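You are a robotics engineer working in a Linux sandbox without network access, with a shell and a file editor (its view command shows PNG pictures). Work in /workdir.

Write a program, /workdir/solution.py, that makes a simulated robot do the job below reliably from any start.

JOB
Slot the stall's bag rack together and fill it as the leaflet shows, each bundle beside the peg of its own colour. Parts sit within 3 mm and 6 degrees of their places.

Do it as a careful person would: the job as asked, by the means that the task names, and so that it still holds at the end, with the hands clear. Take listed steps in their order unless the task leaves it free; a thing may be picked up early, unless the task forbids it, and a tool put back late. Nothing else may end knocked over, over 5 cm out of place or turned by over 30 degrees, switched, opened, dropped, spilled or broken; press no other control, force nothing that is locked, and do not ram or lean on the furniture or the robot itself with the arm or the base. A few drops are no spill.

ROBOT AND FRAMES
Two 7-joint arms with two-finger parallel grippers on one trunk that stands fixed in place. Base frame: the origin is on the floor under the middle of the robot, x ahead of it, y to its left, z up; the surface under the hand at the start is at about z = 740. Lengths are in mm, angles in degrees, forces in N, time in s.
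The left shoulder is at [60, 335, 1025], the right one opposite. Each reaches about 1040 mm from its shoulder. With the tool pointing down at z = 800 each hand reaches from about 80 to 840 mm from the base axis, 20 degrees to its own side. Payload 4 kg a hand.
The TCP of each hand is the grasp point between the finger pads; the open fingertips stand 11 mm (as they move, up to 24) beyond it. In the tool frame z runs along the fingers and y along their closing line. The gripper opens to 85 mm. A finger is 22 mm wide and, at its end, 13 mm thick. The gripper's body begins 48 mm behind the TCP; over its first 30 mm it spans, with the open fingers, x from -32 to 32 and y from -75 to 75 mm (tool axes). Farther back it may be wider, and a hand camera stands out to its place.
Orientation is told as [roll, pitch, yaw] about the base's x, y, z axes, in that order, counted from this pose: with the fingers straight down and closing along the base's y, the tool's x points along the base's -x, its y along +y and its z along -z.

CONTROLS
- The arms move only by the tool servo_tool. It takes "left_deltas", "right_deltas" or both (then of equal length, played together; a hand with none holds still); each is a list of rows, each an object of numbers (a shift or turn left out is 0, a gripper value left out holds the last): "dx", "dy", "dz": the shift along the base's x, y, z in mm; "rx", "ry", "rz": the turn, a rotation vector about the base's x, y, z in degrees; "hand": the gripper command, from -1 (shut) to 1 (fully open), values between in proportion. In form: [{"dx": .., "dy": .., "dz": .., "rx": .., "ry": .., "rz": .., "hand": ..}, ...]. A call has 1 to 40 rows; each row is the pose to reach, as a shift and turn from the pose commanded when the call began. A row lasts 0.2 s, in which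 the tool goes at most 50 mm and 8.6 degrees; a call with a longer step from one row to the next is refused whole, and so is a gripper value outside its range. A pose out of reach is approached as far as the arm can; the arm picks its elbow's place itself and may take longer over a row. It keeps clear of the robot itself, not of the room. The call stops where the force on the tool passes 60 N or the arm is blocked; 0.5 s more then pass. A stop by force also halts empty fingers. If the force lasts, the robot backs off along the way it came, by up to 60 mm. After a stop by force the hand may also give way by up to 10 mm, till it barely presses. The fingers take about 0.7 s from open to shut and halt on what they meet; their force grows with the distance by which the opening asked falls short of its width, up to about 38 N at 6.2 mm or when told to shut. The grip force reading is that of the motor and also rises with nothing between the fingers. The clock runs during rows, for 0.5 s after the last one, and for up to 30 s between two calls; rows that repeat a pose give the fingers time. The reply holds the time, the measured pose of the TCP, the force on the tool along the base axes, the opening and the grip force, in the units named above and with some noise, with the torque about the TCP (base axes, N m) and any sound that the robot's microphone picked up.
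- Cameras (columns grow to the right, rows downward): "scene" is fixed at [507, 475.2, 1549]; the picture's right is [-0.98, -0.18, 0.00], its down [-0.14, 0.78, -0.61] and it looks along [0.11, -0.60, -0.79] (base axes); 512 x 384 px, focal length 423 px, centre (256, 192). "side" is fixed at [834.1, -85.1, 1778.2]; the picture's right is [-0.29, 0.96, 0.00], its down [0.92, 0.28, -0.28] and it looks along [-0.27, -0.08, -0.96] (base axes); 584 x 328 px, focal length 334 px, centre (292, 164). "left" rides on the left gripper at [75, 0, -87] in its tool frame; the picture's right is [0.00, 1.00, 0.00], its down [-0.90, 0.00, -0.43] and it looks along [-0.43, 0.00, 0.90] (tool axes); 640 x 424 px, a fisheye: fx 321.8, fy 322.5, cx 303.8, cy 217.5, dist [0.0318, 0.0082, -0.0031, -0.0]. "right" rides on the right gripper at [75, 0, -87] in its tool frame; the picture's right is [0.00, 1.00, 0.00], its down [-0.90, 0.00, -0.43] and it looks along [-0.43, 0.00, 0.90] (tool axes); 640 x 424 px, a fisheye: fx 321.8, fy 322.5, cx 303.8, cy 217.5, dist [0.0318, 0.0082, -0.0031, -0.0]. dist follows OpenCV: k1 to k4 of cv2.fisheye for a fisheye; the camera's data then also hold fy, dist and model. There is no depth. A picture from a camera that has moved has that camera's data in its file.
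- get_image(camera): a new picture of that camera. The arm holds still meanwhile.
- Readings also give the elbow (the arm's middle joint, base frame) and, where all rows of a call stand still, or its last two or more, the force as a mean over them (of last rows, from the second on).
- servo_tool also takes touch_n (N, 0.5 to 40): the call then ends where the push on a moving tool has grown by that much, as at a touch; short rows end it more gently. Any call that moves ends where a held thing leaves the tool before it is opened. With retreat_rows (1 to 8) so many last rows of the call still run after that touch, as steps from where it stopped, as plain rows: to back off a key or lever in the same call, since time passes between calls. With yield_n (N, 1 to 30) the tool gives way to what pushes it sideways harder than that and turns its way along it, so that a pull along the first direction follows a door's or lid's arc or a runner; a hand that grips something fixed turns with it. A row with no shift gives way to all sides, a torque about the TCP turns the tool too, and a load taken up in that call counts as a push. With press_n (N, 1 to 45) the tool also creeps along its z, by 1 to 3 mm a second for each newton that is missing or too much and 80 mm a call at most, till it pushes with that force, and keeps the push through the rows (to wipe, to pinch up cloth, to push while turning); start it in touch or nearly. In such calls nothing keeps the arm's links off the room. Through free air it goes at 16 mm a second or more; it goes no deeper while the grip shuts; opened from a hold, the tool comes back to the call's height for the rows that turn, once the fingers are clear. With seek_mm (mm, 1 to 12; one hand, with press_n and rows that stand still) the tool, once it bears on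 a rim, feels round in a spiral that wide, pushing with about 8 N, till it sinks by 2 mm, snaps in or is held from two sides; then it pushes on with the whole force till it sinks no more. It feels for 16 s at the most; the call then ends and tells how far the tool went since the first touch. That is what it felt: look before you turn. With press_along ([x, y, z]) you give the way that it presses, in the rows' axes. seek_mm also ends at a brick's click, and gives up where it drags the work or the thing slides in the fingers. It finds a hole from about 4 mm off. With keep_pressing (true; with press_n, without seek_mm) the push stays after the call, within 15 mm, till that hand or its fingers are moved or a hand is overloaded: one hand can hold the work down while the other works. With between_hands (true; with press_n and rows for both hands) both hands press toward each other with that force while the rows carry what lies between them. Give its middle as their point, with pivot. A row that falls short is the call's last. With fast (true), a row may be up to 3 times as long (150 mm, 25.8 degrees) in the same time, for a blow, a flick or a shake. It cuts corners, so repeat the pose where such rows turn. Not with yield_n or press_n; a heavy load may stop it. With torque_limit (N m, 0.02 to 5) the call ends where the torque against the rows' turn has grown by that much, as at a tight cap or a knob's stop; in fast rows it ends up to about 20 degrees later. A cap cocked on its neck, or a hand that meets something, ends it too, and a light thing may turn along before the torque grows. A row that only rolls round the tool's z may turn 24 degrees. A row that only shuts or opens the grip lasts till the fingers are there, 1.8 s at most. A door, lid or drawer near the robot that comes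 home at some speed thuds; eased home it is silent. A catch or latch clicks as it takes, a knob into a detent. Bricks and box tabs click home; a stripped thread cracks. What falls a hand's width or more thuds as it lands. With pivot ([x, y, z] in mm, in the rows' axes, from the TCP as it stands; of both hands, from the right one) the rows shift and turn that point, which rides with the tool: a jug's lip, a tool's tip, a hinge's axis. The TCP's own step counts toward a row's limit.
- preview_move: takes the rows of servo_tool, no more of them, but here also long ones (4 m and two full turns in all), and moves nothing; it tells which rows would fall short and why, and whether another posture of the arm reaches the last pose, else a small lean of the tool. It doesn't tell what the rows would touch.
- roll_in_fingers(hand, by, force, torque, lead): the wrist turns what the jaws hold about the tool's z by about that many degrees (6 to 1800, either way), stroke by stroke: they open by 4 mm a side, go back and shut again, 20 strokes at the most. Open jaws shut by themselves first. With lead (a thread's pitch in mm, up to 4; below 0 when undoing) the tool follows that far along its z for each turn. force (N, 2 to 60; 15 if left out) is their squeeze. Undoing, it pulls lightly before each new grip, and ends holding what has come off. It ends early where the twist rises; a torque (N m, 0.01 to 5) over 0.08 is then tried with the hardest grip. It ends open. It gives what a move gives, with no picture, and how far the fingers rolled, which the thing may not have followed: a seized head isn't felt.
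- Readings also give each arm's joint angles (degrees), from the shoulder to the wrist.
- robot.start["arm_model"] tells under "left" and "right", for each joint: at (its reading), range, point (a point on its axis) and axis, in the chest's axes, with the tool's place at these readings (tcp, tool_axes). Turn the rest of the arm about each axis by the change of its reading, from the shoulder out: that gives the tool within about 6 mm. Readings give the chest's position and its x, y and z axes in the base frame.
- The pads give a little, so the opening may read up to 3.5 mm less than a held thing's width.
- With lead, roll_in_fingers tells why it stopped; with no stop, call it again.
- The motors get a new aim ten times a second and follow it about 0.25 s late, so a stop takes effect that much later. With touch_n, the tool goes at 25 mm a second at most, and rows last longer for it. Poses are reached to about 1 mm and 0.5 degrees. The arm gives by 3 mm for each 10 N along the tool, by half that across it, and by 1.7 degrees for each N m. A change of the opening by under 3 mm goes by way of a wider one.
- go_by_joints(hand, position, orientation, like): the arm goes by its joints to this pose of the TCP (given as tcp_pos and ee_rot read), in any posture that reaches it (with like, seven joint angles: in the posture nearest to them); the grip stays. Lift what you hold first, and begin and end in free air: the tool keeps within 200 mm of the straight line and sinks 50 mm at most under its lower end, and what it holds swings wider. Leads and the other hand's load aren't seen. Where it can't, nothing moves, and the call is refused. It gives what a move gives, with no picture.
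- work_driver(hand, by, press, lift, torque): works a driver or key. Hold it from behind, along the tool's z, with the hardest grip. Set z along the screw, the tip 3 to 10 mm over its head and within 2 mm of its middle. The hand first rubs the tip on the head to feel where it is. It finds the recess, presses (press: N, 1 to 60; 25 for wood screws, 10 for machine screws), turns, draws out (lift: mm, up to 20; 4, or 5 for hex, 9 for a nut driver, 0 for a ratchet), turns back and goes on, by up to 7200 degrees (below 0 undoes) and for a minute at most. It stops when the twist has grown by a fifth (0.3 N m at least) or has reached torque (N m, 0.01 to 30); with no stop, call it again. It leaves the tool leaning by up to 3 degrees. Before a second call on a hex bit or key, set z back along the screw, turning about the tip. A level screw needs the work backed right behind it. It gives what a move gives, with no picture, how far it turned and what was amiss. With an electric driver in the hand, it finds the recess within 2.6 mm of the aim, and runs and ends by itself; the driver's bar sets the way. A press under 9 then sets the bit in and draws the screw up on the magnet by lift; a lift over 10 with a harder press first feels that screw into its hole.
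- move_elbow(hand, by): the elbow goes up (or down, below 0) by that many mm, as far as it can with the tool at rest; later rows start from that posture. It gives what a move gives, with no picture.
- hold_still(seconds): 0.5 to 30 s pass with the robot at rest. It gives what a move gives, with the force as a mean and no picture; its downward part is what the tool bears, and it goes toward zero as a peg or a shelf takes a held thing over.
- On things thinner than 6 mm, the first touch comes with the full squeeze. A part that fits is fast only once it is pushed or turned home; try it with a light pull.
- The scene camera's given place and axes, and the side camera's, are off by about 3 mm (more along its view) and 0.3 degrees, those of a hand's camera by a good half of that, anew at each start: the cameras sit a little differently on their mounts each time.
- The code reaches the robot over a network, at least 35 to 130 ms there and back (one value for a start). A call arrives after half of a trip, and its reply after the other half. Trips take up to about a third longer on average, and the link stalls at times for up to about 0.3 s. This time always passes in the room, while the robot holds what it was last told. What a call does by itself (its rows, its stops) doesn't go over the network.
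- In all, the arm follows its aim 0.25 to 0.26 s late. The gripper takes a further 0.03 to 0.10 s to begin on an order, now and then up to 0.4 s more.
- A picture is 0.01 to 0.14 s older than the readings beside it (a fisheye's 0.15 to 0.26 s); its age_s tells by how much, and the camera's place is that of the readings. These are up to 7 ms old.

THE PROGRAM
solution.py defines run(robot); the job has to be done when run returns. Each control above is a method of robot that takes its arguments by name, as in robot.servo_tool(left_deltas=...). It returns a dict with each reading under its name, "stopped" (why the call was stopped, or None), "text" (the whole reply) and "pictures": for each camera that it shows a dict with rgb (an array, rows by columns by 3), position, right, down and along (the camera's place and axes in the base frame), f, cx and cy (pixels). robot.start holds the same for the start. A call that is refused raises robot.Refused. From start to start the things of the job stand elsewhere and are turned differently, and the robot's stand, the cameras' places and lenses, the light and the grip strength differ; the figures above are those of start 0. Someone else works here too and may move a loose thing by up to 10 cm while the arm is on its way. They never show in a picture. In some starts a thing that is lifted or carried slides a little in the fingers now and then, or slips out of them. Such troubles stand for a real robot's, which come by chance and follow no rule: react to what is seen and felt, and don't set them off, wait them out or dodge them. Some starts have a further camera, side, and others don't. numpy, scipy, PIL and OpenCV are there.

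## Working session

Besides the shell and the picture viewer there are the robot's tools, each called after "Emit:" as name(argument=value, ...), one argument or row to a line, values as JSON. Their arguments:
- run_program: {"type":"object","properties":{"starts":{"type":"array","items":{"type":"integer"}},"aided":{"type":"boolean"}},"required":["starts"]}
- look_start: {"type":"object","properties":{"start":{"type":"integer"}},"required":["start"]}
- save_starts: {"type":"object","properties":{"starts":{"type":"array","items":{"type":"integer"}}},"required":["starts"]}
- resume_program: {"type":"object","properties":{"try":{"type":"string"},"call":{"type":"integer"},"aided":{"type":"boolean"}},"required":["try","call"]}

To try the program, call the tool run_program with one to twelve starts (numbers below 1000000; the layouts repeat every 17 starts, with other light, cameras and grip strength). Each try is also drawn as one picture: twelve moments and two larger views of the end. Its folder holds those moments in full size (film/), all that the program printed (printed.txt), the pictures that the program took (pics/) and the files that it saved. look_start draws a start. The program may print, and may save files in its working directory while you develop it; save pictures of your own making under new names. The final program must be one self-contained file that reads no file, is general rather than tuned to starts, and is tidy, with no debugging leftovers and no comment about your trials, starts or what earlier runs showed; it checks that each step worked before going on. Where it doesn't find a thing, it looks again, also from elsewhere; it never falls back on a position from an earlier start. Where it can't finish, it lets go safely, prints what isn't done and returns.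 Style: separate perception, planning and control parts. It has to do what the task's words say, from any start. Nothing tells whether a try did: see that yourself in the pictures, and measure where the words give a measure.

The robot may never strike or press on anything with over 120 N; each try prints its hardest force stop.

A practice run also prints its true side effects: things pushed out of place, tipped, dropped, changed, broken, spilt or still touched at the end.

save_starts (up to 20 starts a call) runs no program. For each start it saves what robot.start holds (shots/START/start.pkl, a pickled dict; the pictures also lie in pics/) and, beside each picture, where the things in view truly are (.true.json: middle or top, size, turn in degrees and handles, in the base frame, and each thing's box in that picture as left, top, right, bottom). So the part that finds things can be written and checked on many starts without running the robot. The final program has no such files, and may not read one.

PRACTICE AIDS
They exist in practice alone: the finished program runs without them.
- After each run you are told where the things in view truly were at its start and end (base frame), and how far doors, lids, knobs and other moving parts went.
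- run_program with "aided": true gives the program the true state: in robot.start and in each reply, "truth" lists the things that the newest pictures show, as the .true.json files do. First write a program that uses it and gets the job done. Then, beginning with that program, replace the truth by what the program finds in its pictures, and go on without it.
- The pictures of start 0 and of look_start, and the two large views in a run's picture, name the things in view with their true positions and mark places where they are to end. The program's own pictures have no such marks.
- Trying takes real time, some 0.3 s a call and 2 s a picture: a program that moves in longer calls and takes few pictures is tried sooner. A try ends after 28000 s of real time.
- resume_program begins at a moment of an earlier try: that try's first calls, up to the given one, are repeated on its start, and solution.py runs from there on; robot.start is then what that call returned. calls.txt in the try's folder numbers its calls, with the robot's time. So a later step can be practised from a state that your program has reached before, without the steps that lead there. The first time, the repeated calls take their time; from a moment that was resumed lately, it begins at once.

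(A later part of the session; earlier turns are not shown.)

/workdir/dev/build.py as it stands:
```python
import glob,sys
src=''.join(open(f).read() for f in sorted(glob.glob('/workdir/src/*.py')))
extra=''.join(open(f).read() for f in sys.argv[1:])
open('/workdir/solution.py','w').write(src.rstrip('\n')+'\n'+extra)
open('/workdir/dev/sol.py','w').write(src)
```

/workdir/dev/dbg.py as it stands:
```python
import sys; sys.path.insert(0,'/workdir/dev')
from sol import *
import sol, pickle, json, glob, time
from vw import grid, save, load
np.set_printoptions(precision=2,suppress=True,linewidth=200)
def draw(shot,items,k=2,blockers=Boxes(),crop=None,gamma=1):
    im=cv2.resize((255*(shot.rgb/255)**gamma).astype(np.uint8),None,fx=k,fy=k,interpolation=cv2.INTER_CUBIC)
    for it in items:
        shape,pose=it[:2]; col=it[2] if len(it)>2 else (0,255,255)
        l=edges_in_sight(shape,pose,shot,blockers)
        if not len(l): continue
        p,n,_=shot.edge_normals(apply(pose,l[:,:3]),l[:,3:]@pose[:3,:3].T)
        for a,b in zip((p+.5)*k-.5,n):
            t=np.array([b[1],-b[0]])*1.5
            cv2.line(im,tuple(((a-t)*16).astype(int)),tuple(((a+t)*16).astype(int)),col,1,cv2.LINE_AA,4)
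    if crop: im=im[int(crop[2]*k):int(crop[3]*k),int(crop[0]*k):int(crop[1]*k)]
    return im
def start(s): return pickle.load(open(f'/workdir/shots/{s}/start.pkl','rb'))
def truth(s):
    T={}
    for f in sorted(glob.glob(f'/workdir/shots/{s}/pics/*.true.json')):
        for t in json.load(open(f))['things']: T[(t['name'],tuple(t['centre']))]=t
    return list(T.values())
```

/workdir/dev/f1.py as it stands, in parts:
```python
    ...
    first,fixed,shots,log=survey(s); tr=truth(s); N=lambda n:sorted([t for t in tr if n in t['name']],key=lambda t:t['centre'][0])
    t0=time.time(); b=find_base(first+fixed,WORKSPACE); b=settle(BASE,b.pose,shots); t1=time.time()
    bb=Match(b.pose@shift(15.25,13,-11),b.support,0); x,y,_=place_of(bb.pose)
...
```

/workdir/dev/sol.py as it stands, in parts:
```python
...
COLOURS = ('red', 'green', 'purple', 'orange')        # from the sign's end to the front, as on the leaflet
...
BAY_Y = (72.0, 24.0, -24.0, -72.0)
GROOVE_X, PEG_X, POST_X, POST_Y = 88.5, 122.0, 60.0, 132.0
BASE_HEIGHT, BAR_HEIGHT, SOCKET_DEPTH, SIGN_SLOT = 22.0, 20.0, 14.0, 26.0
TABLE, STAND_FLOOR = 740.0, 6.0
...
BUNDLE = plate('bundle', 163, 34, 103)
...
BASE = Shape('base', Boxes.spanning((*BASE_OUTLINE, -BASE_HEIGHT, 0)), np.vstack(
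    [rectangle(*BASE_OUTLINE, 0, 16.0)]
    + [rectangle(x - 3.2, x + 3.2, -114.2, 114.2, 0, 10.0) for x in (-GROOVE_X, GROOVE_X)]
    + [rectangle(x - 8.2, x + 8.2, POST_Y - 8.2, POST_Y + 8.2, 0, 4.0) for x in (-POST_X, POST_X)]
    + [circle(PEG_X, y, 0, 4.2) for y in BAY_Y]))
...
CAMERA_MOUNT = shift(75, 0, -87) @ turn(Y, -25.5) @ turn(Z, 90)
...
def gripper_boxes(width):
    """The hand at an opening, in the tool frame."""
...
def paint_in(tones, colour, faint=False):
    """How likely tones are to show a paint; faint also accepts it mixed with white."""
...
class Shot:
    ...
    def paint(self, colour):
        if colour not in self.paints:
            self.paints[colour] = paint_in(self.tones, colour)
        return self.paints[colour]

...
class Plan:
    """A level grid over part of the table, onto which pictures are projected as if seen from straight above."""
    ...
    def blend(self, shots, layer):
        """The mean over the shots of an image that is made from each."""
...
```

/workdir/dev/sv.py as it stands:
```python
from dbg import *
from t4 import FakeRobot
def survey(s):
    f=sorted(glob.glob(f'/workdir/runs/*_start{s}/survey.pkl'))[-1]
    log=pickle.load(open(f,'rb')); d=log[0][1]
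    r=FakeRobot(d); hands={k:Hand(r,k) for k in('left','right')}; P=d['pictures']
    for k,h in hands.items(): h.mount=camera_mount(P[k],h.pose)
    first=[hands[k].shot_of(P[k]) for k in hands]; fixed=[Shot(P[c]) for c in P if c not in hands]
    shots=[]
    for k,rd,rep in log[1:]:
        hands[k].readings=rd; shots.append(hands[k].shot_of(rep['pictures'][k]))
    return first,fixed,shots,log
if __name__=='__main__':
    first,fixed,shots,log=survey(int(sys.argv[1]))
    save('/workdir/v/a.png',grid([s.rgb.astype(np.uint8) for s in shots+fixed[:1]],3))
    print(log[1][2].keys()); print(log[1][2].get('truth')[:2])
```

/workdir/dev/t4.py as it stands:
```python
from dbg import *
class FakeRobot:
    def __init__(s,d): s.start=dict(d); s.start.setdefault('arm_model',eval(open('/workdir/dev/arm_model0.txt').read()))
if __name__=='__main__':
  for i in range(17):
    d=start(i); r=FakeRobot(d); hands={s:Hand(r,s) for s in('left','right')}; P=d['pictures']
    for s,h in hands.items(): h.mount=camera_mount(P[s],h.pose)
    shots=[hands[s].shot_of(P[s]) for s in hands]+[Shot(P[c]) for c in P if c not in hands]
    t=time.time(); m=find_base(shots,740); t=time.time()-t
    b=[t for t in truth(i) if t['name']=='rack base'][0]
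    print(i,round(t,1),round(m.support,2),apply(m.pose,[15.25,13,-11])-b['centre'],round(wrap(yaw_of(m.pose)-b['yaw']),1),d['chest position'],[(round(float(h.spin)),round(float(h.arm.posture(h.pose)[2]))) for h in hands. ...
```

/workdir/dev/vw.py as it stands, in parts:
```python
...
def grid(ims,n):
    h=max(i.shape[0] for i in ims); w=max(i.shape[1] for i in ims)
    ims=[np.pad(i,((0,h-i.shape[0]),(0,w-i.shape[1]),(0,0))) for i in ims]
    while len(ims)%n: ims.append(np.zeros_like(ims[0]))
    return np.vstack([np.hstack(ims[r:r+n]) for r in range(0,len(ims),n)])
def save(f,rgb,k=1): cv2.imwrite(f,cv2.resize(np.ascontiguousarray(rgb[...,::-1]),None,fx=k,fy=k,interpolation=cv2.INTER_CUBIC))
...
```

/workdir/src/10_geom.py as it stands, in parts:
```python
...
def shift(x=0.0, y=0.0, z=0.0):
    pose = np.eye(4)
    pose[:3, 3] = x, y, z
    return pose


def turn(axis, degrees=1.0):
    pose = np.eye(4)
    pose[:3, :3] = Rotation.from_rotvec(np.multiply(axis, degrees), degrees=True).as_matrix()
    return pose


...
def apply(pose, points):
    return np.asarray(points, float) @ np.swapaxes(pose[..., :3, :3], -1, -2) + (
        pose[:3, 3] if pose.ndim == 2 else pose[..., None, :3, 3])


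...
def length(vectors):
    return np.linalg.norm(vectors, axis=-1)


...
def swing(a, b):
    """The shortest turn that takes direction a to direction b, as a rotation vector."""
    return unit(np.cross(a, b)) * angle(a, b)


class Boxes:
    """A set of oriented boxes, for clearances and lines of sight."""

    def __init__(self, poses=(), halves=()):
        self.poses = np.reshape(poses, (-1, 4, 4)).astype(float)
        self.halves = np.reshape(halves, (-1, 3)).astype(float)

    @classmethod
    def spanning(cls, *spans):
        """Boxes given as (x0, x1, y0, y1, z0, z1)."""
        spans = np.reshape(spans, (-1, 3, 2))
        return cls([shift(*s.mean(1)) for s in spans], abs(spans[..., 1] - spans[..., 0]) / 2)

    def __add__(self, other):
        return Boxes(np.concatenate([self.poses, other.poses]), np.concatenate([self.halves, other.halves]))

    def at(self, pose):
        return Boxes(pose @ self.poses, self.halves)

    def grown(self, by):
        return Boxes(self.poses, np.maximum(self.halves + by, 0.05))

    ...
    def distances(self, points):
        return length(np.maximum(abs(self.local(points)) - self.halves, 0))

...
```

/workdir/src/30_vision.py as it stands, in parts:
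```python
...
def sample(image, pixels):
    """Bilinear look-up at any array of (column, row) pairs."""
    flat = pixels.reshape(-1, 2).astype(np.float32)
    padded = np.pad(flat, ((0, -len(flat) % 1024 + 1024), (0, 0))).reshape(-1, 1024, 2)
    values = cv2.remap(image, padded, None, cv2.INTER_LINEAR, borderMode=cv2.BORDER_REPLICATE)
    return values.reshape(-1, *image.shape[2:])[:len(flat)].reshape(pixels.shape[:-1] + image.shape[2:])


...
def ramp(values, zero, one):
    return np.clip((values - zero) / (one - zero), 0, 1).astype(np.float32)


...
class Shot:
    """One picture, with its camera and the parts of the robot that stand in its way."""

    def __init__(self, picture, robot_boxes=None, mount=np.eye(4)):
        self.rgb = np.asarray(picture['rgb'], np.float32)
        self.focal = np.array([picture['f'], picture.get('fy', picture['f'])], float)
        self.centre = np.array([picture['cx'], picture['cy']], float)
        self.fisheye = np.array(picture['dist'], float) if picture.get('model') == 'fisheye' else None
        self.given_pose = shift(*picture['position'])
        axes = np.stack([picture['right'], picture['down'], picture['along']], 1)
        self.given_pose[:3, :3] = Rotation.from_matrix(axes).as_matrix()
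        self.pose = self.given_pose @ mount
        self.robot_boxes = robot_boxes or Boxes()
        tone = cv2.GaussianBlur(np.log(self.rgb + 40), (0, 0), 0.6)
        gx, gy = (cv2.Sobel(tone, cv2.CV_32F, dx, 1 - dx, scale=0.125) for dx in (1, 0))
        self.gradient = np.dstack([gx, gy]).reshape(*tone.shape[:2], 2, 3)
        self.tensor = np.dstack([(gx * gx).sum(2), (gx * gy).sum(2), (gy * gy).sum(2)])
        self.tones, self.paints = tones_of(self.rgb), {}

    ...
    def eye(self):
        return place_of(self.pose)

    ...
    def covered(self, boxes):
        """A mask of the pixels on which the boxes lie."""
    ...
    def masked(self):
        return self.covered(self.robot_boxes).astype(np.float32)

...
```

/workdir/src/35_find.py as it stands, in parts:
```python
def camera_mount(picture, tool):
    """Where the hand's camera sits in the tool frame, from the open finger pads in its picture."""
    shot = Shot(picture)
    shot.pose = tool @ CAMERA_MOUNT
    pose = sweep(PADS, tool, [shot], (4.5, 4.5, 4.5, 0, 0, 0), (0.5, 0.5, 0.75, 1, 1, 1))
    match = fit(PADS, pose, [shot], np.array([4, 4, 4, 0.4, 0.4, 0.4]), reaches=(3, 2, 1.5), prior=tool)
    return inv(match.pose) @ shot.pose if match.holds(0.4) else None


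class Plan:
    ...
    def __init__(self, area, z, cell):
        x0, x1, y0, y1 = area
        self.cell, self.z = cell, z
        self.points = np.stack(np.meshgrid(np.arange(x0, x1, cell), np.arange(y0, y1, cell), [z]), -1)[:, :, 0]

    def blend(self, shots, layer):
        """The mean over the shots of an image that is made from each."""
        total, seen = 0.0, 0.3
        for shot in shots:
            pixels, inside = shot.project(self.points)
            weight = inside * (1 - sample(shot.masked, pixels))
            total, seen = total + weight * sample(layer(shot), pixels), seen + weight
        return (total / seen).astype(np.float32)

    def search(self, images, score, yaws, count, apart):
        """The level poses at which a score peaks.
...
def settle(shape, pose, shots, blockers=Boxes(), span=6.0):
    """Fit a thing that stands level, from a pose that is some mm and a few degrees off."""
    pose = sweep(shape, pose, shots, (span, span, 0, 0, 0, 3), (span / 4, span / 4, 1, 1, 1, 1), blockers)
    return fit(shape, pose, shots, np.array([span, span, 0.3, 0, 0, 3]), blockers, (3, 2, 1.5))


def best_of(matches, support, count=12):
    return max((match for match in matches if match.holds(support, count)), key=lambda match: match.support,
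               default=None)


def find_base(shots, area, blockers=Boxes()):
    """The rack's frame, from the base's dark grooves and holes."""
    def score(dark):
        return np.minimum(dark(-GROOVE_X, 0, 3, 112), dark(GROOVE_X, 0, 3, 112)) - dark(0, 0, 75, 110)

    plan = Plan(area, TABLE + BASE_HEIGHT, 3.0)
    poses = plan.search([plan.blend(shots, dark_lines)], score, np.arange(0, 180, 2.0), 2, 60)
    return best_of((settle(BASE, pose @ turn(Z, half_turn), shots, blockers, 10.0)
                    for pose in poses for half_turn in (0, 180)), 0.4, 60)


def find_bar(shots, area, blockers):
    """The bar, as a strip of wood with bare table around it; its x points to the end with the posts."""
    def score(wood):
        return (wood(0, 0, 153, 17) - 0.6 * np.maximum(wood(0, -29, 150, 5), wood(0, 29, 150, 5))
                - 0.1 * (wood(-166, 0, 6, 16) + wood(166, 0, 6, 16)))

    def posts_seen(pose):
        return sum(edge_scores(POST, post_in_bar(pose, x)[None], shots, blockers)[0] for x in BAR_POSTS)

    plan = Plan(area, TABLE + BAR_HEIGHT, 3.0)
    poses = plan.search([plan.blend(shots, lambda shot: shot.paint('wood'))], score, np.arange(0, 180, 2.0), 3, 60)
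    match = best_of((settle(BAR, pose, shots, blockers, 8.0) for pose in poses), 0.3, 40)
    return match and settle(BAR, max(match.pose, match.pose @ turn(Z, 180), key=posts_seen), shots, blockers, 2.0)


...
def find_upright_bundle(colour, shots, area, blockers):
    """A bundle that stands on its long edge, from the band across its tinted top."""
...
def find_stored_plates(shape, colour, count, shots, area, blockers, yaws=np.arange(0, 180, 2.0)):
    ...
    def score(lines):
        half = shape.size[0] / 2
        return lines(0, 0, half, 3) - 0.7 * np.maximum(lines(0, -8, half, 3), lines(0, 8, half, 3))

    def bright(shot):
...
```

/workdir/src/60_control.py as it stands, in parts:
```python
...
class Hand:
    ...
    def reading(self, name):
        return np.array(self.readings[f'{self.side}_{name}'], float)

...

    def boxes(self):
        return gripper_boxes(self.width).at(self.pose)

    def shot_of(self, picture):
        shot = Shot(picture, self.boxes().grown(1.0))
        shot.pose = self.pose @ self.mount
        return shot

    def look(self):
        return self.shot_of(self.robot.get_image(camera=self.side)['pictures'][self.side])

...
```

View /workdir/v/a.png

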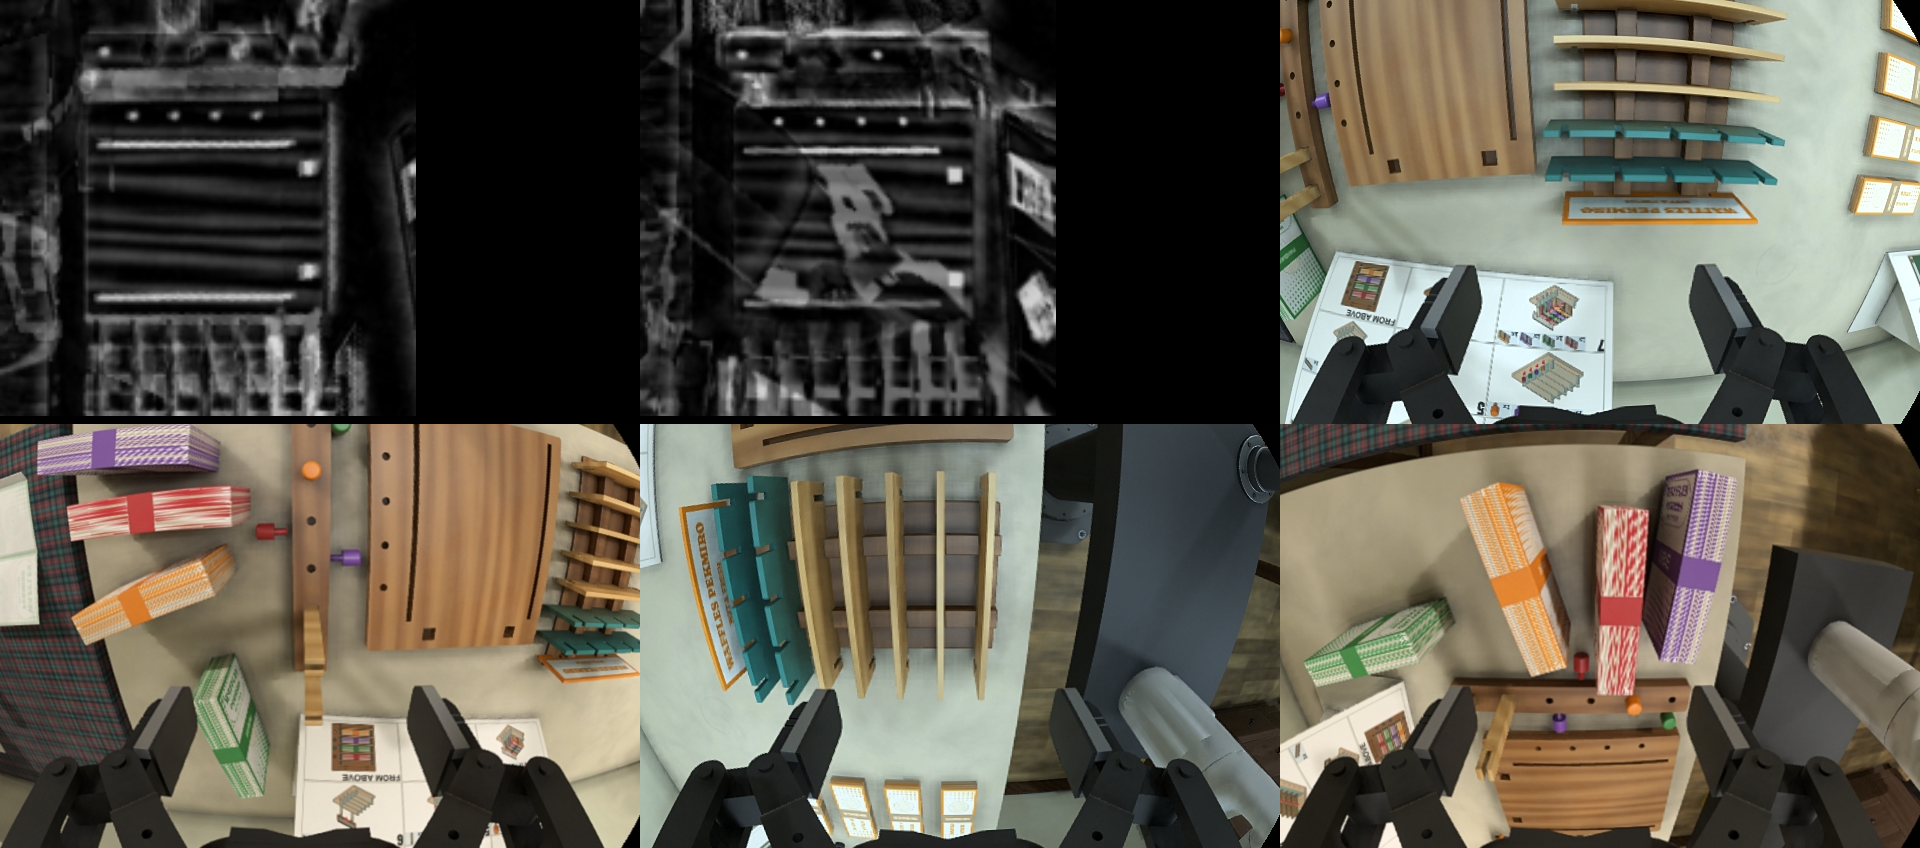

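```bash
cd /workdir/dev; cat > d1.py <<'E'
from sv import *
ims=[]
def g(d,k=255,f=2.4): return cv2.resize(np.dstack([(d*k).clip(0,255).astype(np.uint8)]*3),None,fx=f,fy=f)
for s in (12,11):
    first,fixed,shots,log=survey(s); tr=truth(s); b=[t for t in tr if 'base' in t['name']][0]; x,y,_=b['centre']
    right=(x-280,x+400,y-560,y-100); left=(x-280,x+300,y+100,y+460)
    plan=Plan(right,843,3.)
    ims.append(g(plan.blend(shots[5:], lambda shot: shot.paint('purple'))))
    ims.append(g(plan.blend(shots[5:], lambda shot: paint_in(cv2.GaussianBlur(shot.tones, (0, 0), 2.0), 'purple', faint=True))))
    plan=Plan(left,810,2.)
    ims.append(g(plan.blend(shots[:4], lambda shot: shot.paint('wood')* np.exp(shot.tones[..., 2])),180,2))
    ims.append(g(shots[6].masked,255,.8))
save('/workdir/v/a.png',grid(ims,4),.8)
E
python3 d1.py
```

```text
(no output)
```

View /workdir/v/a.png

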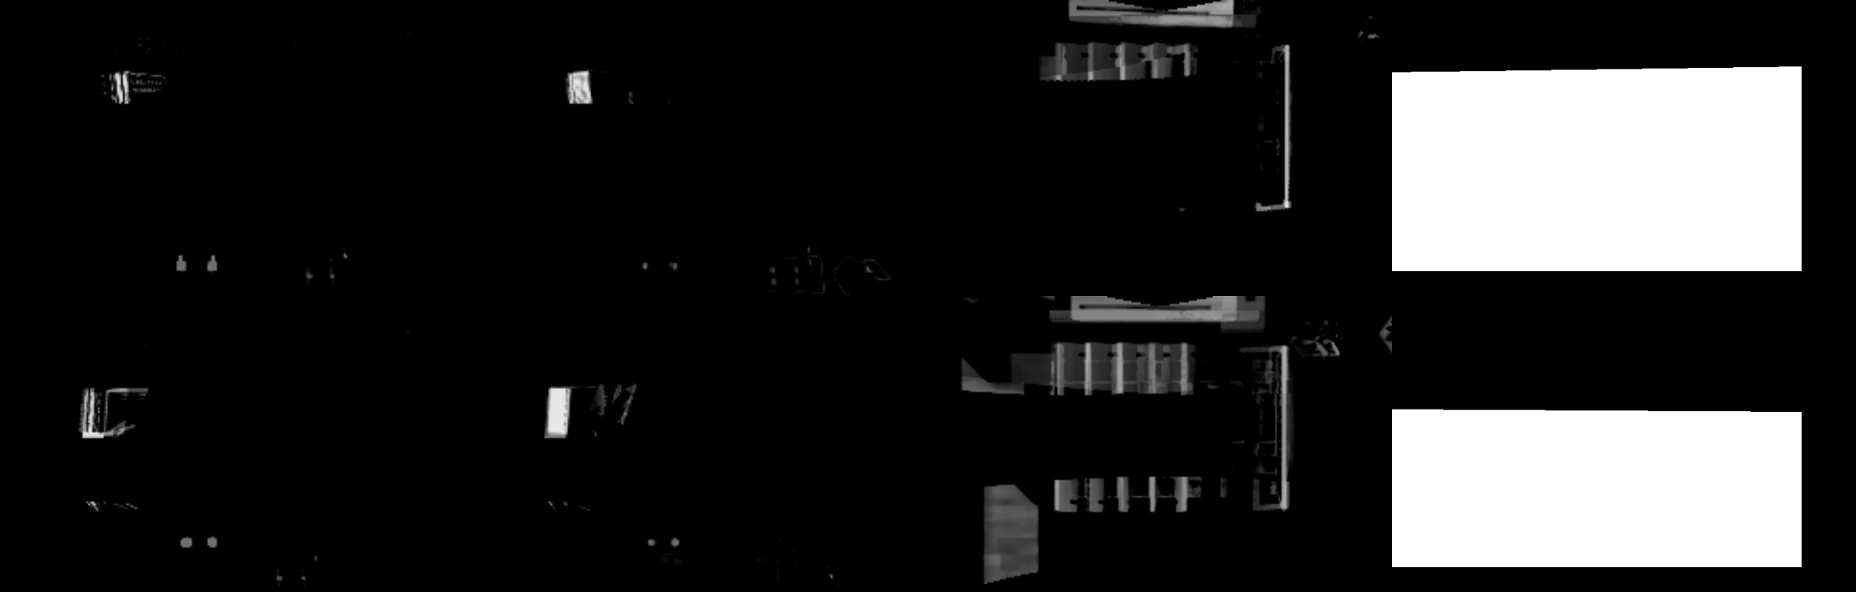

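```bash
cd /workdir; python3 - <<'E'
p='src/30_vision.py'; s=open(p).read()
a=s.index('    def __init__(self, picture'); b=s.index('        tone = cv2')
s=s[:a]+'''    def __init__(self, picture, robot_boxes=Boxes(), pose=None):
        self.rgb = np.asarray(picture['rgb'], np.float32)
        self.focal = np.array([picture['f'], picture.get('fy', picture['f'])], float)
        self.centre = np.array([picture['cx'], picture['cy']], float)
        self.fisheye = np.array(picture['dist'], float) if picture.get('model') == 'fisheye' else None
        if pose is None:
            axes = np.stack([picture['right'], picture['down'], picture['along']], 1)
            pose = shift(*picture['position']) @ turn(Rotation.from_matrix(axes).as_rotvec(degrees=True))
        self.pose = pose
        apart = robot_boxes.distances(self.eye[None])[0] > 12
        self.robot_boxes = Boxes(robot_boxes.poses[apart], robot_boxes.halves[apart])
'''+s[b:]
open(p,'w').write(s)
p='src/35_find.py'; s=open(p).read()
s=s.replace('''    shot = Shot(picture)
    shot.pose = tool @ CAMERA_MOUNT
''','''    shot = Shot(picture, pose=tool @ CAMERA_MOUNT)
''')
a=s.index('def find_base'); b=s.index('def find_bar')
s=s[:a]+'''def find_base(shots, area, blockers=Boxes()):
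    """The rack's frame, from the base's dark grooves and holes."""
    def score(dark):
        holes = sum(dark(x, POST_Y, 7, 7) for x in (-POST_X, POST_X)) + sum(dark(PEG_X, y, 4, 4) for y in BAY_Y)
        return (np.minimum(dark(-GROOVE_X, 0, 3, 112), dark(GROOVE_X, 0, 3, 112)) + 0.12 * holes
                - dark(0, 0, 75, 110) - 0.7 * dark(PEG_X, 0, 14, 120))

    plan = Plan(area, TABLE + BASE_HEIGHT, 3.0)
    poses = plan.search([plan.blend(shots, dark_lines)], score, np.arange(0, 360, 2.0), 2, 12)
    return best_of((settle(BASE, pose, shots, blockers, 8.0) for pose in poses), 0.4, 60)


'''+s[b:]
s=s.replace('''        return lines(0, 0, half, 3) - 0.7 * np.maximum(lines(0, -8, half, 3), lines(0, 8, half, 3))
''','''        return (lines(0, 0, half, 3) - 0.7 * np.maximum(lines(0, -8, half, 3), lines(0, 8, half, 3))
                - 0.1 * (lines(-half - 6, 0, 5, 3) + lines(half + 6, 0, 5, 3)))
''')
open(p,'w').write(s)
p='src/10_geom.py'; s=open(p).read()
s=s.replace('''    def __add__''','''    @classmethod
    def bar(cls, a, b, half):
        return cls([shift(*(a + b) / 2) @ turn(swing(Z, b - a))], [(half, half, length(b - a) / 2 + half)])

    def __add__''')
open(p,'w').write(s)
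p='src/60_control.py'; s=open(p).read()
a=s.index('    def boxes'); b=s.index('    def look')
s=s[:a]+'''    def boxes(self):
        """The room that the hand and its arm take up."""
        elbow, wrist = self.reading('elbow'), apply(self.pose, -self.arm.hand * Z)
        return (gripper_boxes(self.width).at(self.pose) + Boxes.bar(wrist, elbow, 45)
                + Boxes.bar(elbow, self.arm.shoulder, 50))

    def shot_of(self, picture):
        return Shot(picture, self.boxes().grown(1.0) + self.other.boxes(), self.pose @ self.mount)

'''+s[b:]
open(p,'w').write(s)
p='dev/sv.py'; s=open(p).read()
s=s.replace("    first=[","    hands['left'].other,hands['right'].other=hands['right'],hands['left']\n    first=[").replace("Shot(P[c])","Shot(P[c],hands['left'].boxes()+hands['right'].boxes())")
open(p,'w').write(s)
E
python3 dev/build.py; cd dev; sed -i 's/b=settle(BASE,b.pose,shots);/b0=b; b=find_base(shots,area_round(b.pose,220)); print(round(b0.support,2),round(distance(b0.pose,b.pose),1),end=" ");/' f1.py
(python3 f1.py 0 1 2 3 4 5 6 7 8 > /tmp/a.txt 2>&1 & python3 f1.py 9 10 11 12 13 14 15 16 > /tmp/b.txt 2>&1; wait); cat /tmp/a.txt /tmp/b.txt
```

```text
0.75 2.9 0 base 0.72(0.9 -0.5 -0.0|0.1) leaf (0.89, array([247., 111., -13.]), -7) bar None
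   bundles 0.60 0.58(0.6 0.4 0.3|0.0) 0.69(0.4 -0.5 0.7|0.1) 0.67(-0.0 0.2 0.8|0.4)
    0.49(0.8 0.3 -0.3|-0.3) 0.51(1.0 0.2 -0.3|-0.3) 0.58(1.4 2.2 0.0|0.1) 0.69(-1.3 -0.7 0.1|-0.0) 0.71(0.2 -0.6 -0.0|0.0) 0.68(-0.1 -0.7 -0.1|-0.0) 0.61(-1.1 -0.6 -0.1|-0.1) 0.60(-0.0 0.2 -0.2|-0.2)
    t [4.63 0.78 2.43 1.16 2.31]
Traceback (most recent call last):
  File "/workdir/dev/f1.py", line 28, in <module>
    pickle.dump(dict(rack=b.pose,leaf=lf and lf.pose,bar=bar.pose,B={c:m.pose for c,m in B.items()},PL=PL),open(f'/workdir/dev/lay{s}.pkl','wb'))
                                                         ^^^^^^^^
AttributeError: 'NoneType' object has no attribute 'pose'
0.83 1.4 9 base 0.81(0.6 1.0 -0.2|-0.1) leaf (0.79, array([266.,  36.,  -8.]), 4) bar 0.36(30.5 -0.0 0.1|0.2)
   bundles 0.60 0.71(-0.7 -2.3 0.5|0.2) 0.59(0.6 -0.3 0.0|-0.2) 0.60(0.3 0.3 0.8|0.2)
    0.61(1.0 0.8 -0.0|-0.1) 0.65(1.1 0.9 -0.1|-0.1) 0.62(0.9 1.1 -0.1|-0.1) 0.54(-0.9 1.1 0.2|-0.3) 0.60(1.5 0.7 0.2|-0.1) 0.59(1.3 0.9 0.2|-0.2) 0.69(0.5 0.7 0.2|-0.1) 0.69(0.6 0.8 0.1|-0.2)
0.72 1.2 10 base 0.86(0.4 -1.0 -0.3|0.4) leaf (0.87, array([231.,  -3.,  -6.]), 2) bar 0.71(-0.5 -0.4 -0.3|0.0)
   bundles 0.60 0.62(0.2 0.5 0.6|0.7) 0.60(-0.2 -0.3 0.6|0.1) 0.71(-0.2 -0.1 0.8|0.2)
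    0.70(0.2 1.0 -0.3|-0.2) 0.70(1.1 1.1 -0.5|-0.1) 0.76(0.4 2.8 -0.3|-0.0) 0.72(-0.4 0.5 0.3|0.1) 0.81(-0.3 0.5 0.1|0.1) 0.76(-0.2 0.5 0.1|-0.0) 0.76(-0.1 0.5 -0.0|-0.1) 0.79(0.2 0.8 -0.1|-0.2)
0.74 3.9 11 base 0.79(0.5 -0.0 -0.1|0.0) leaf (0.96, array([206.,  24.,   3.]), -3) bar 0.66(-0.1 0.2 -0.9|0.2)
   bundles 0.64 0.54(-0.4 -0.4 0.6|0.2) 0.56(1.3 -0.5 0.4|-0.2) 0.62(0.1 0.5 0.9|-0.4)
    0.64(-1.2 0.5 -0.4|-0.0) 0.61(-1.1 0.6 -0.3|-0.1) 0.70(1.0 1.9 -0.0|0.0) 0.74(-0.7 0.1 0.0|-0.1) 0.79(-0.8 0.3 -0.0|-0.1) 0.78(-0.5 0.3 -0.1|-0.1) 0.80(1.6 0.2 -0.1|-0.1) 0.76(-0.2 0.3 -0.0|-0.1)
0.84 2.4 12 base 0.87(0.9 0.5 0.1|-0.2) leaf (0.92, array([269.,   9.,   4.]), -5) bar 0.73(0.3 -0.1 -0.4|0.1)
   bundles 0.65 0.65(1.9 0.1 0.5|-0.0) 0.58(-0.2 -0.3 0.7|0.7) 0.72(0.1 0.2 0.7|0.3)
    0.63(0.6 -0.0 -0.4|0.1) 0.62(0.5 -0.2 -0.2|0.0) 0.74(0.4 1.2 -0.0|0.1) 0.71(-0.2 -0.1 0.2|0.1) 0.73(-1.4 0.2 0.3|-0.1) 0.72(0.8 -0.2 0.2|-0.1) 0.76(2.0 -0.4 0.2|0.0) 0.76(1.0 -0.3 0.0|-0.0)
0.84 1.3 13 base 0.65(-0.3 0.0 -0.6|0.4) leaf (0.9, array([197., 113., -11.]), 6) bar 0.34(-197.8 40.5 0.0|179.8)
   bundles 0.57 0.58(-1.7 0.4 0.5|0.5) 0.53(-1.2 -1.3 0.4|-1.0) 0.65(-0.8 -1.1 0.8|0.2)
    0.58(-1.0 -0.2 -0.1|-0.0) 0.57(-0.9 -0.2 -0.0|-0.0) 0.76(-1.0 1.7 0.2|0.0) 0.72(-1.5 0.5 0.1|0.1) 0.72(1.0 0.6 0.2|0.1) 0.72(-1.5 0.1 0.1|-0.1) 0.71(-1.8 0.3 0.2|-0.1) 0.74(0.5 0.3 0.3|0.1)
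0.74 2.8 14 base 0.74(1.0 0.2 0.4|0.0) leaf (0.97, array([231., 190.,  -2.]), -13) bar 0.50(0.2 -2.0 -1.1|-0.1)
   bundles 0.56 0.65(-1.3 -0.3 0.4|-0.1) 0.53(-1.1 -0.5 0.4|-0.1) 0.58(0.8 0.1 0.8|-0.6)
    0.53(0.4 -0.5 0.1|-0.1) 0.64(0.9 0.5 0.1|0.2) 0.73(0.5 1.5 0.0|-0.0) 0.72(-1.1 -0.2 0.1|0.2) 0.75(-0.8 -0.3 0.3|0.2) 0.66(0.1 -0.9 0.2|-0.3) 0.76(0.3 -0.4 0.2|-0.2) 0.58(-0.1 0.8 -0.1|0.0)
0.66 1.3 15 base 0.83(0.4 -0.9 -0.6|-0.1) leaf (0.98, array([253.,  15.,  -3.]), 12) bar None
   bundles 0.65 0.70(0.2 -0.3 0.8|0.3) 0.66(0.8 0.2 0.8|0.2) 0.69(-1.1 -0.3 0.7|-0.4)
    0.72(0.3 0.6 0.3|-0.2) 0.70(0.4 0.8 0.1|-0.0) 0.76(0.5 1.9 0.0|-0.2) 0.86(-0.5 0.6 -0.1|-0.2) 0.89(-0.4 0.7 0.1|-0.3) 0.62(-0.4 -2.9 0.3|-0.3) 0.90(-0.1 0.8 0.4|-0.2) 0.83(0.1 0.9 0.4|-0.2)
Traceback (most recent call last):
  File "/workdir/dev/f1.py", line 28, in <module>
    pickle.dump(dict(rack=b.pose,leaf=lf and lf.pose,bar=bar.pose,B={c:m.pose for c,m in B.items()},PL=PL),open(f'/workdir/dev/lay{s}.pkl','wb'))
                                                         ^^^^^^^^
AttributeError: 'NoneType' object has no attribute 'pose'
```

```bash
cd /workdir; python3 - <<'E'
p='src/35_find.py'; s=open(p).read()
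s=s.replace('''    def blend(self, shots, layer):
        """The mean over the shots of an image that is made from each."""''','''    def blend(self, shots, layer, blockers=Boxes()):
        """The mean over the shots of an image that is made from each, leaving out what the blockers cover."""''')
s=s.replace("sample(shot.masked, pixels))","sample(np.float32(shot.masked | shot.covered(blockers)), pixels))")
open(p,'w').write(s)
p='src/30_vision.py'; s=open(p).read()
s=s.replace("self.covered(self.robot_boxes).astype(np.float32)","self.covered(self.robot_boxes)")
open(p,'w').write(s)
E
python3 dev/build.py; cd dev; cat > d1.py <<'E'
from sv import *
ims=[]
def g(d,k=255,f=2.4): return cv2.resize(np.dstack([(d*k).clip(0,255).astype(np.uint8)]*3),None,fx=f,fy=f)
for s in (0,15,9,13):
    first,fixed,shots,log=survey(s); tr=truth(s); b=[t for t in tr if 'base' in t['name']][0]; x,y,_=b['centre']
    right=(x-280,x+400,y-560,y-100)
    blk=sum((BUNDLE.boxes.at(find_upright_bundle(c,shots[5:],right,Boxes()).pose) for c in COLOURS),Boxes())
    plan=Plan((x-280,x+400,y-400,y),760,3.)
    ims.append(g(plan.blend(shots[4:], lambda shot: shot.paint('wood'),blk)))
    ims.append(g(plan.blend(shots[4:], lambda shot: ramp(shot.tones[...,0],.04,.12)*ramp(shot.tones[...,2],-.9,-.6),blk)))
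    ims.append(cv2.resize(np.dstack([plan.blend(shots[4:], lambda shot: shot.rgb[...,k].copy(),blk) for k in range(3)]).astype(np.uint8),None,fx=2.4,fy=2.4))
save('/workdir/v/a.png',grid(ims,3),.9)
E
python3 d1.py
```

```text
(no output)
```

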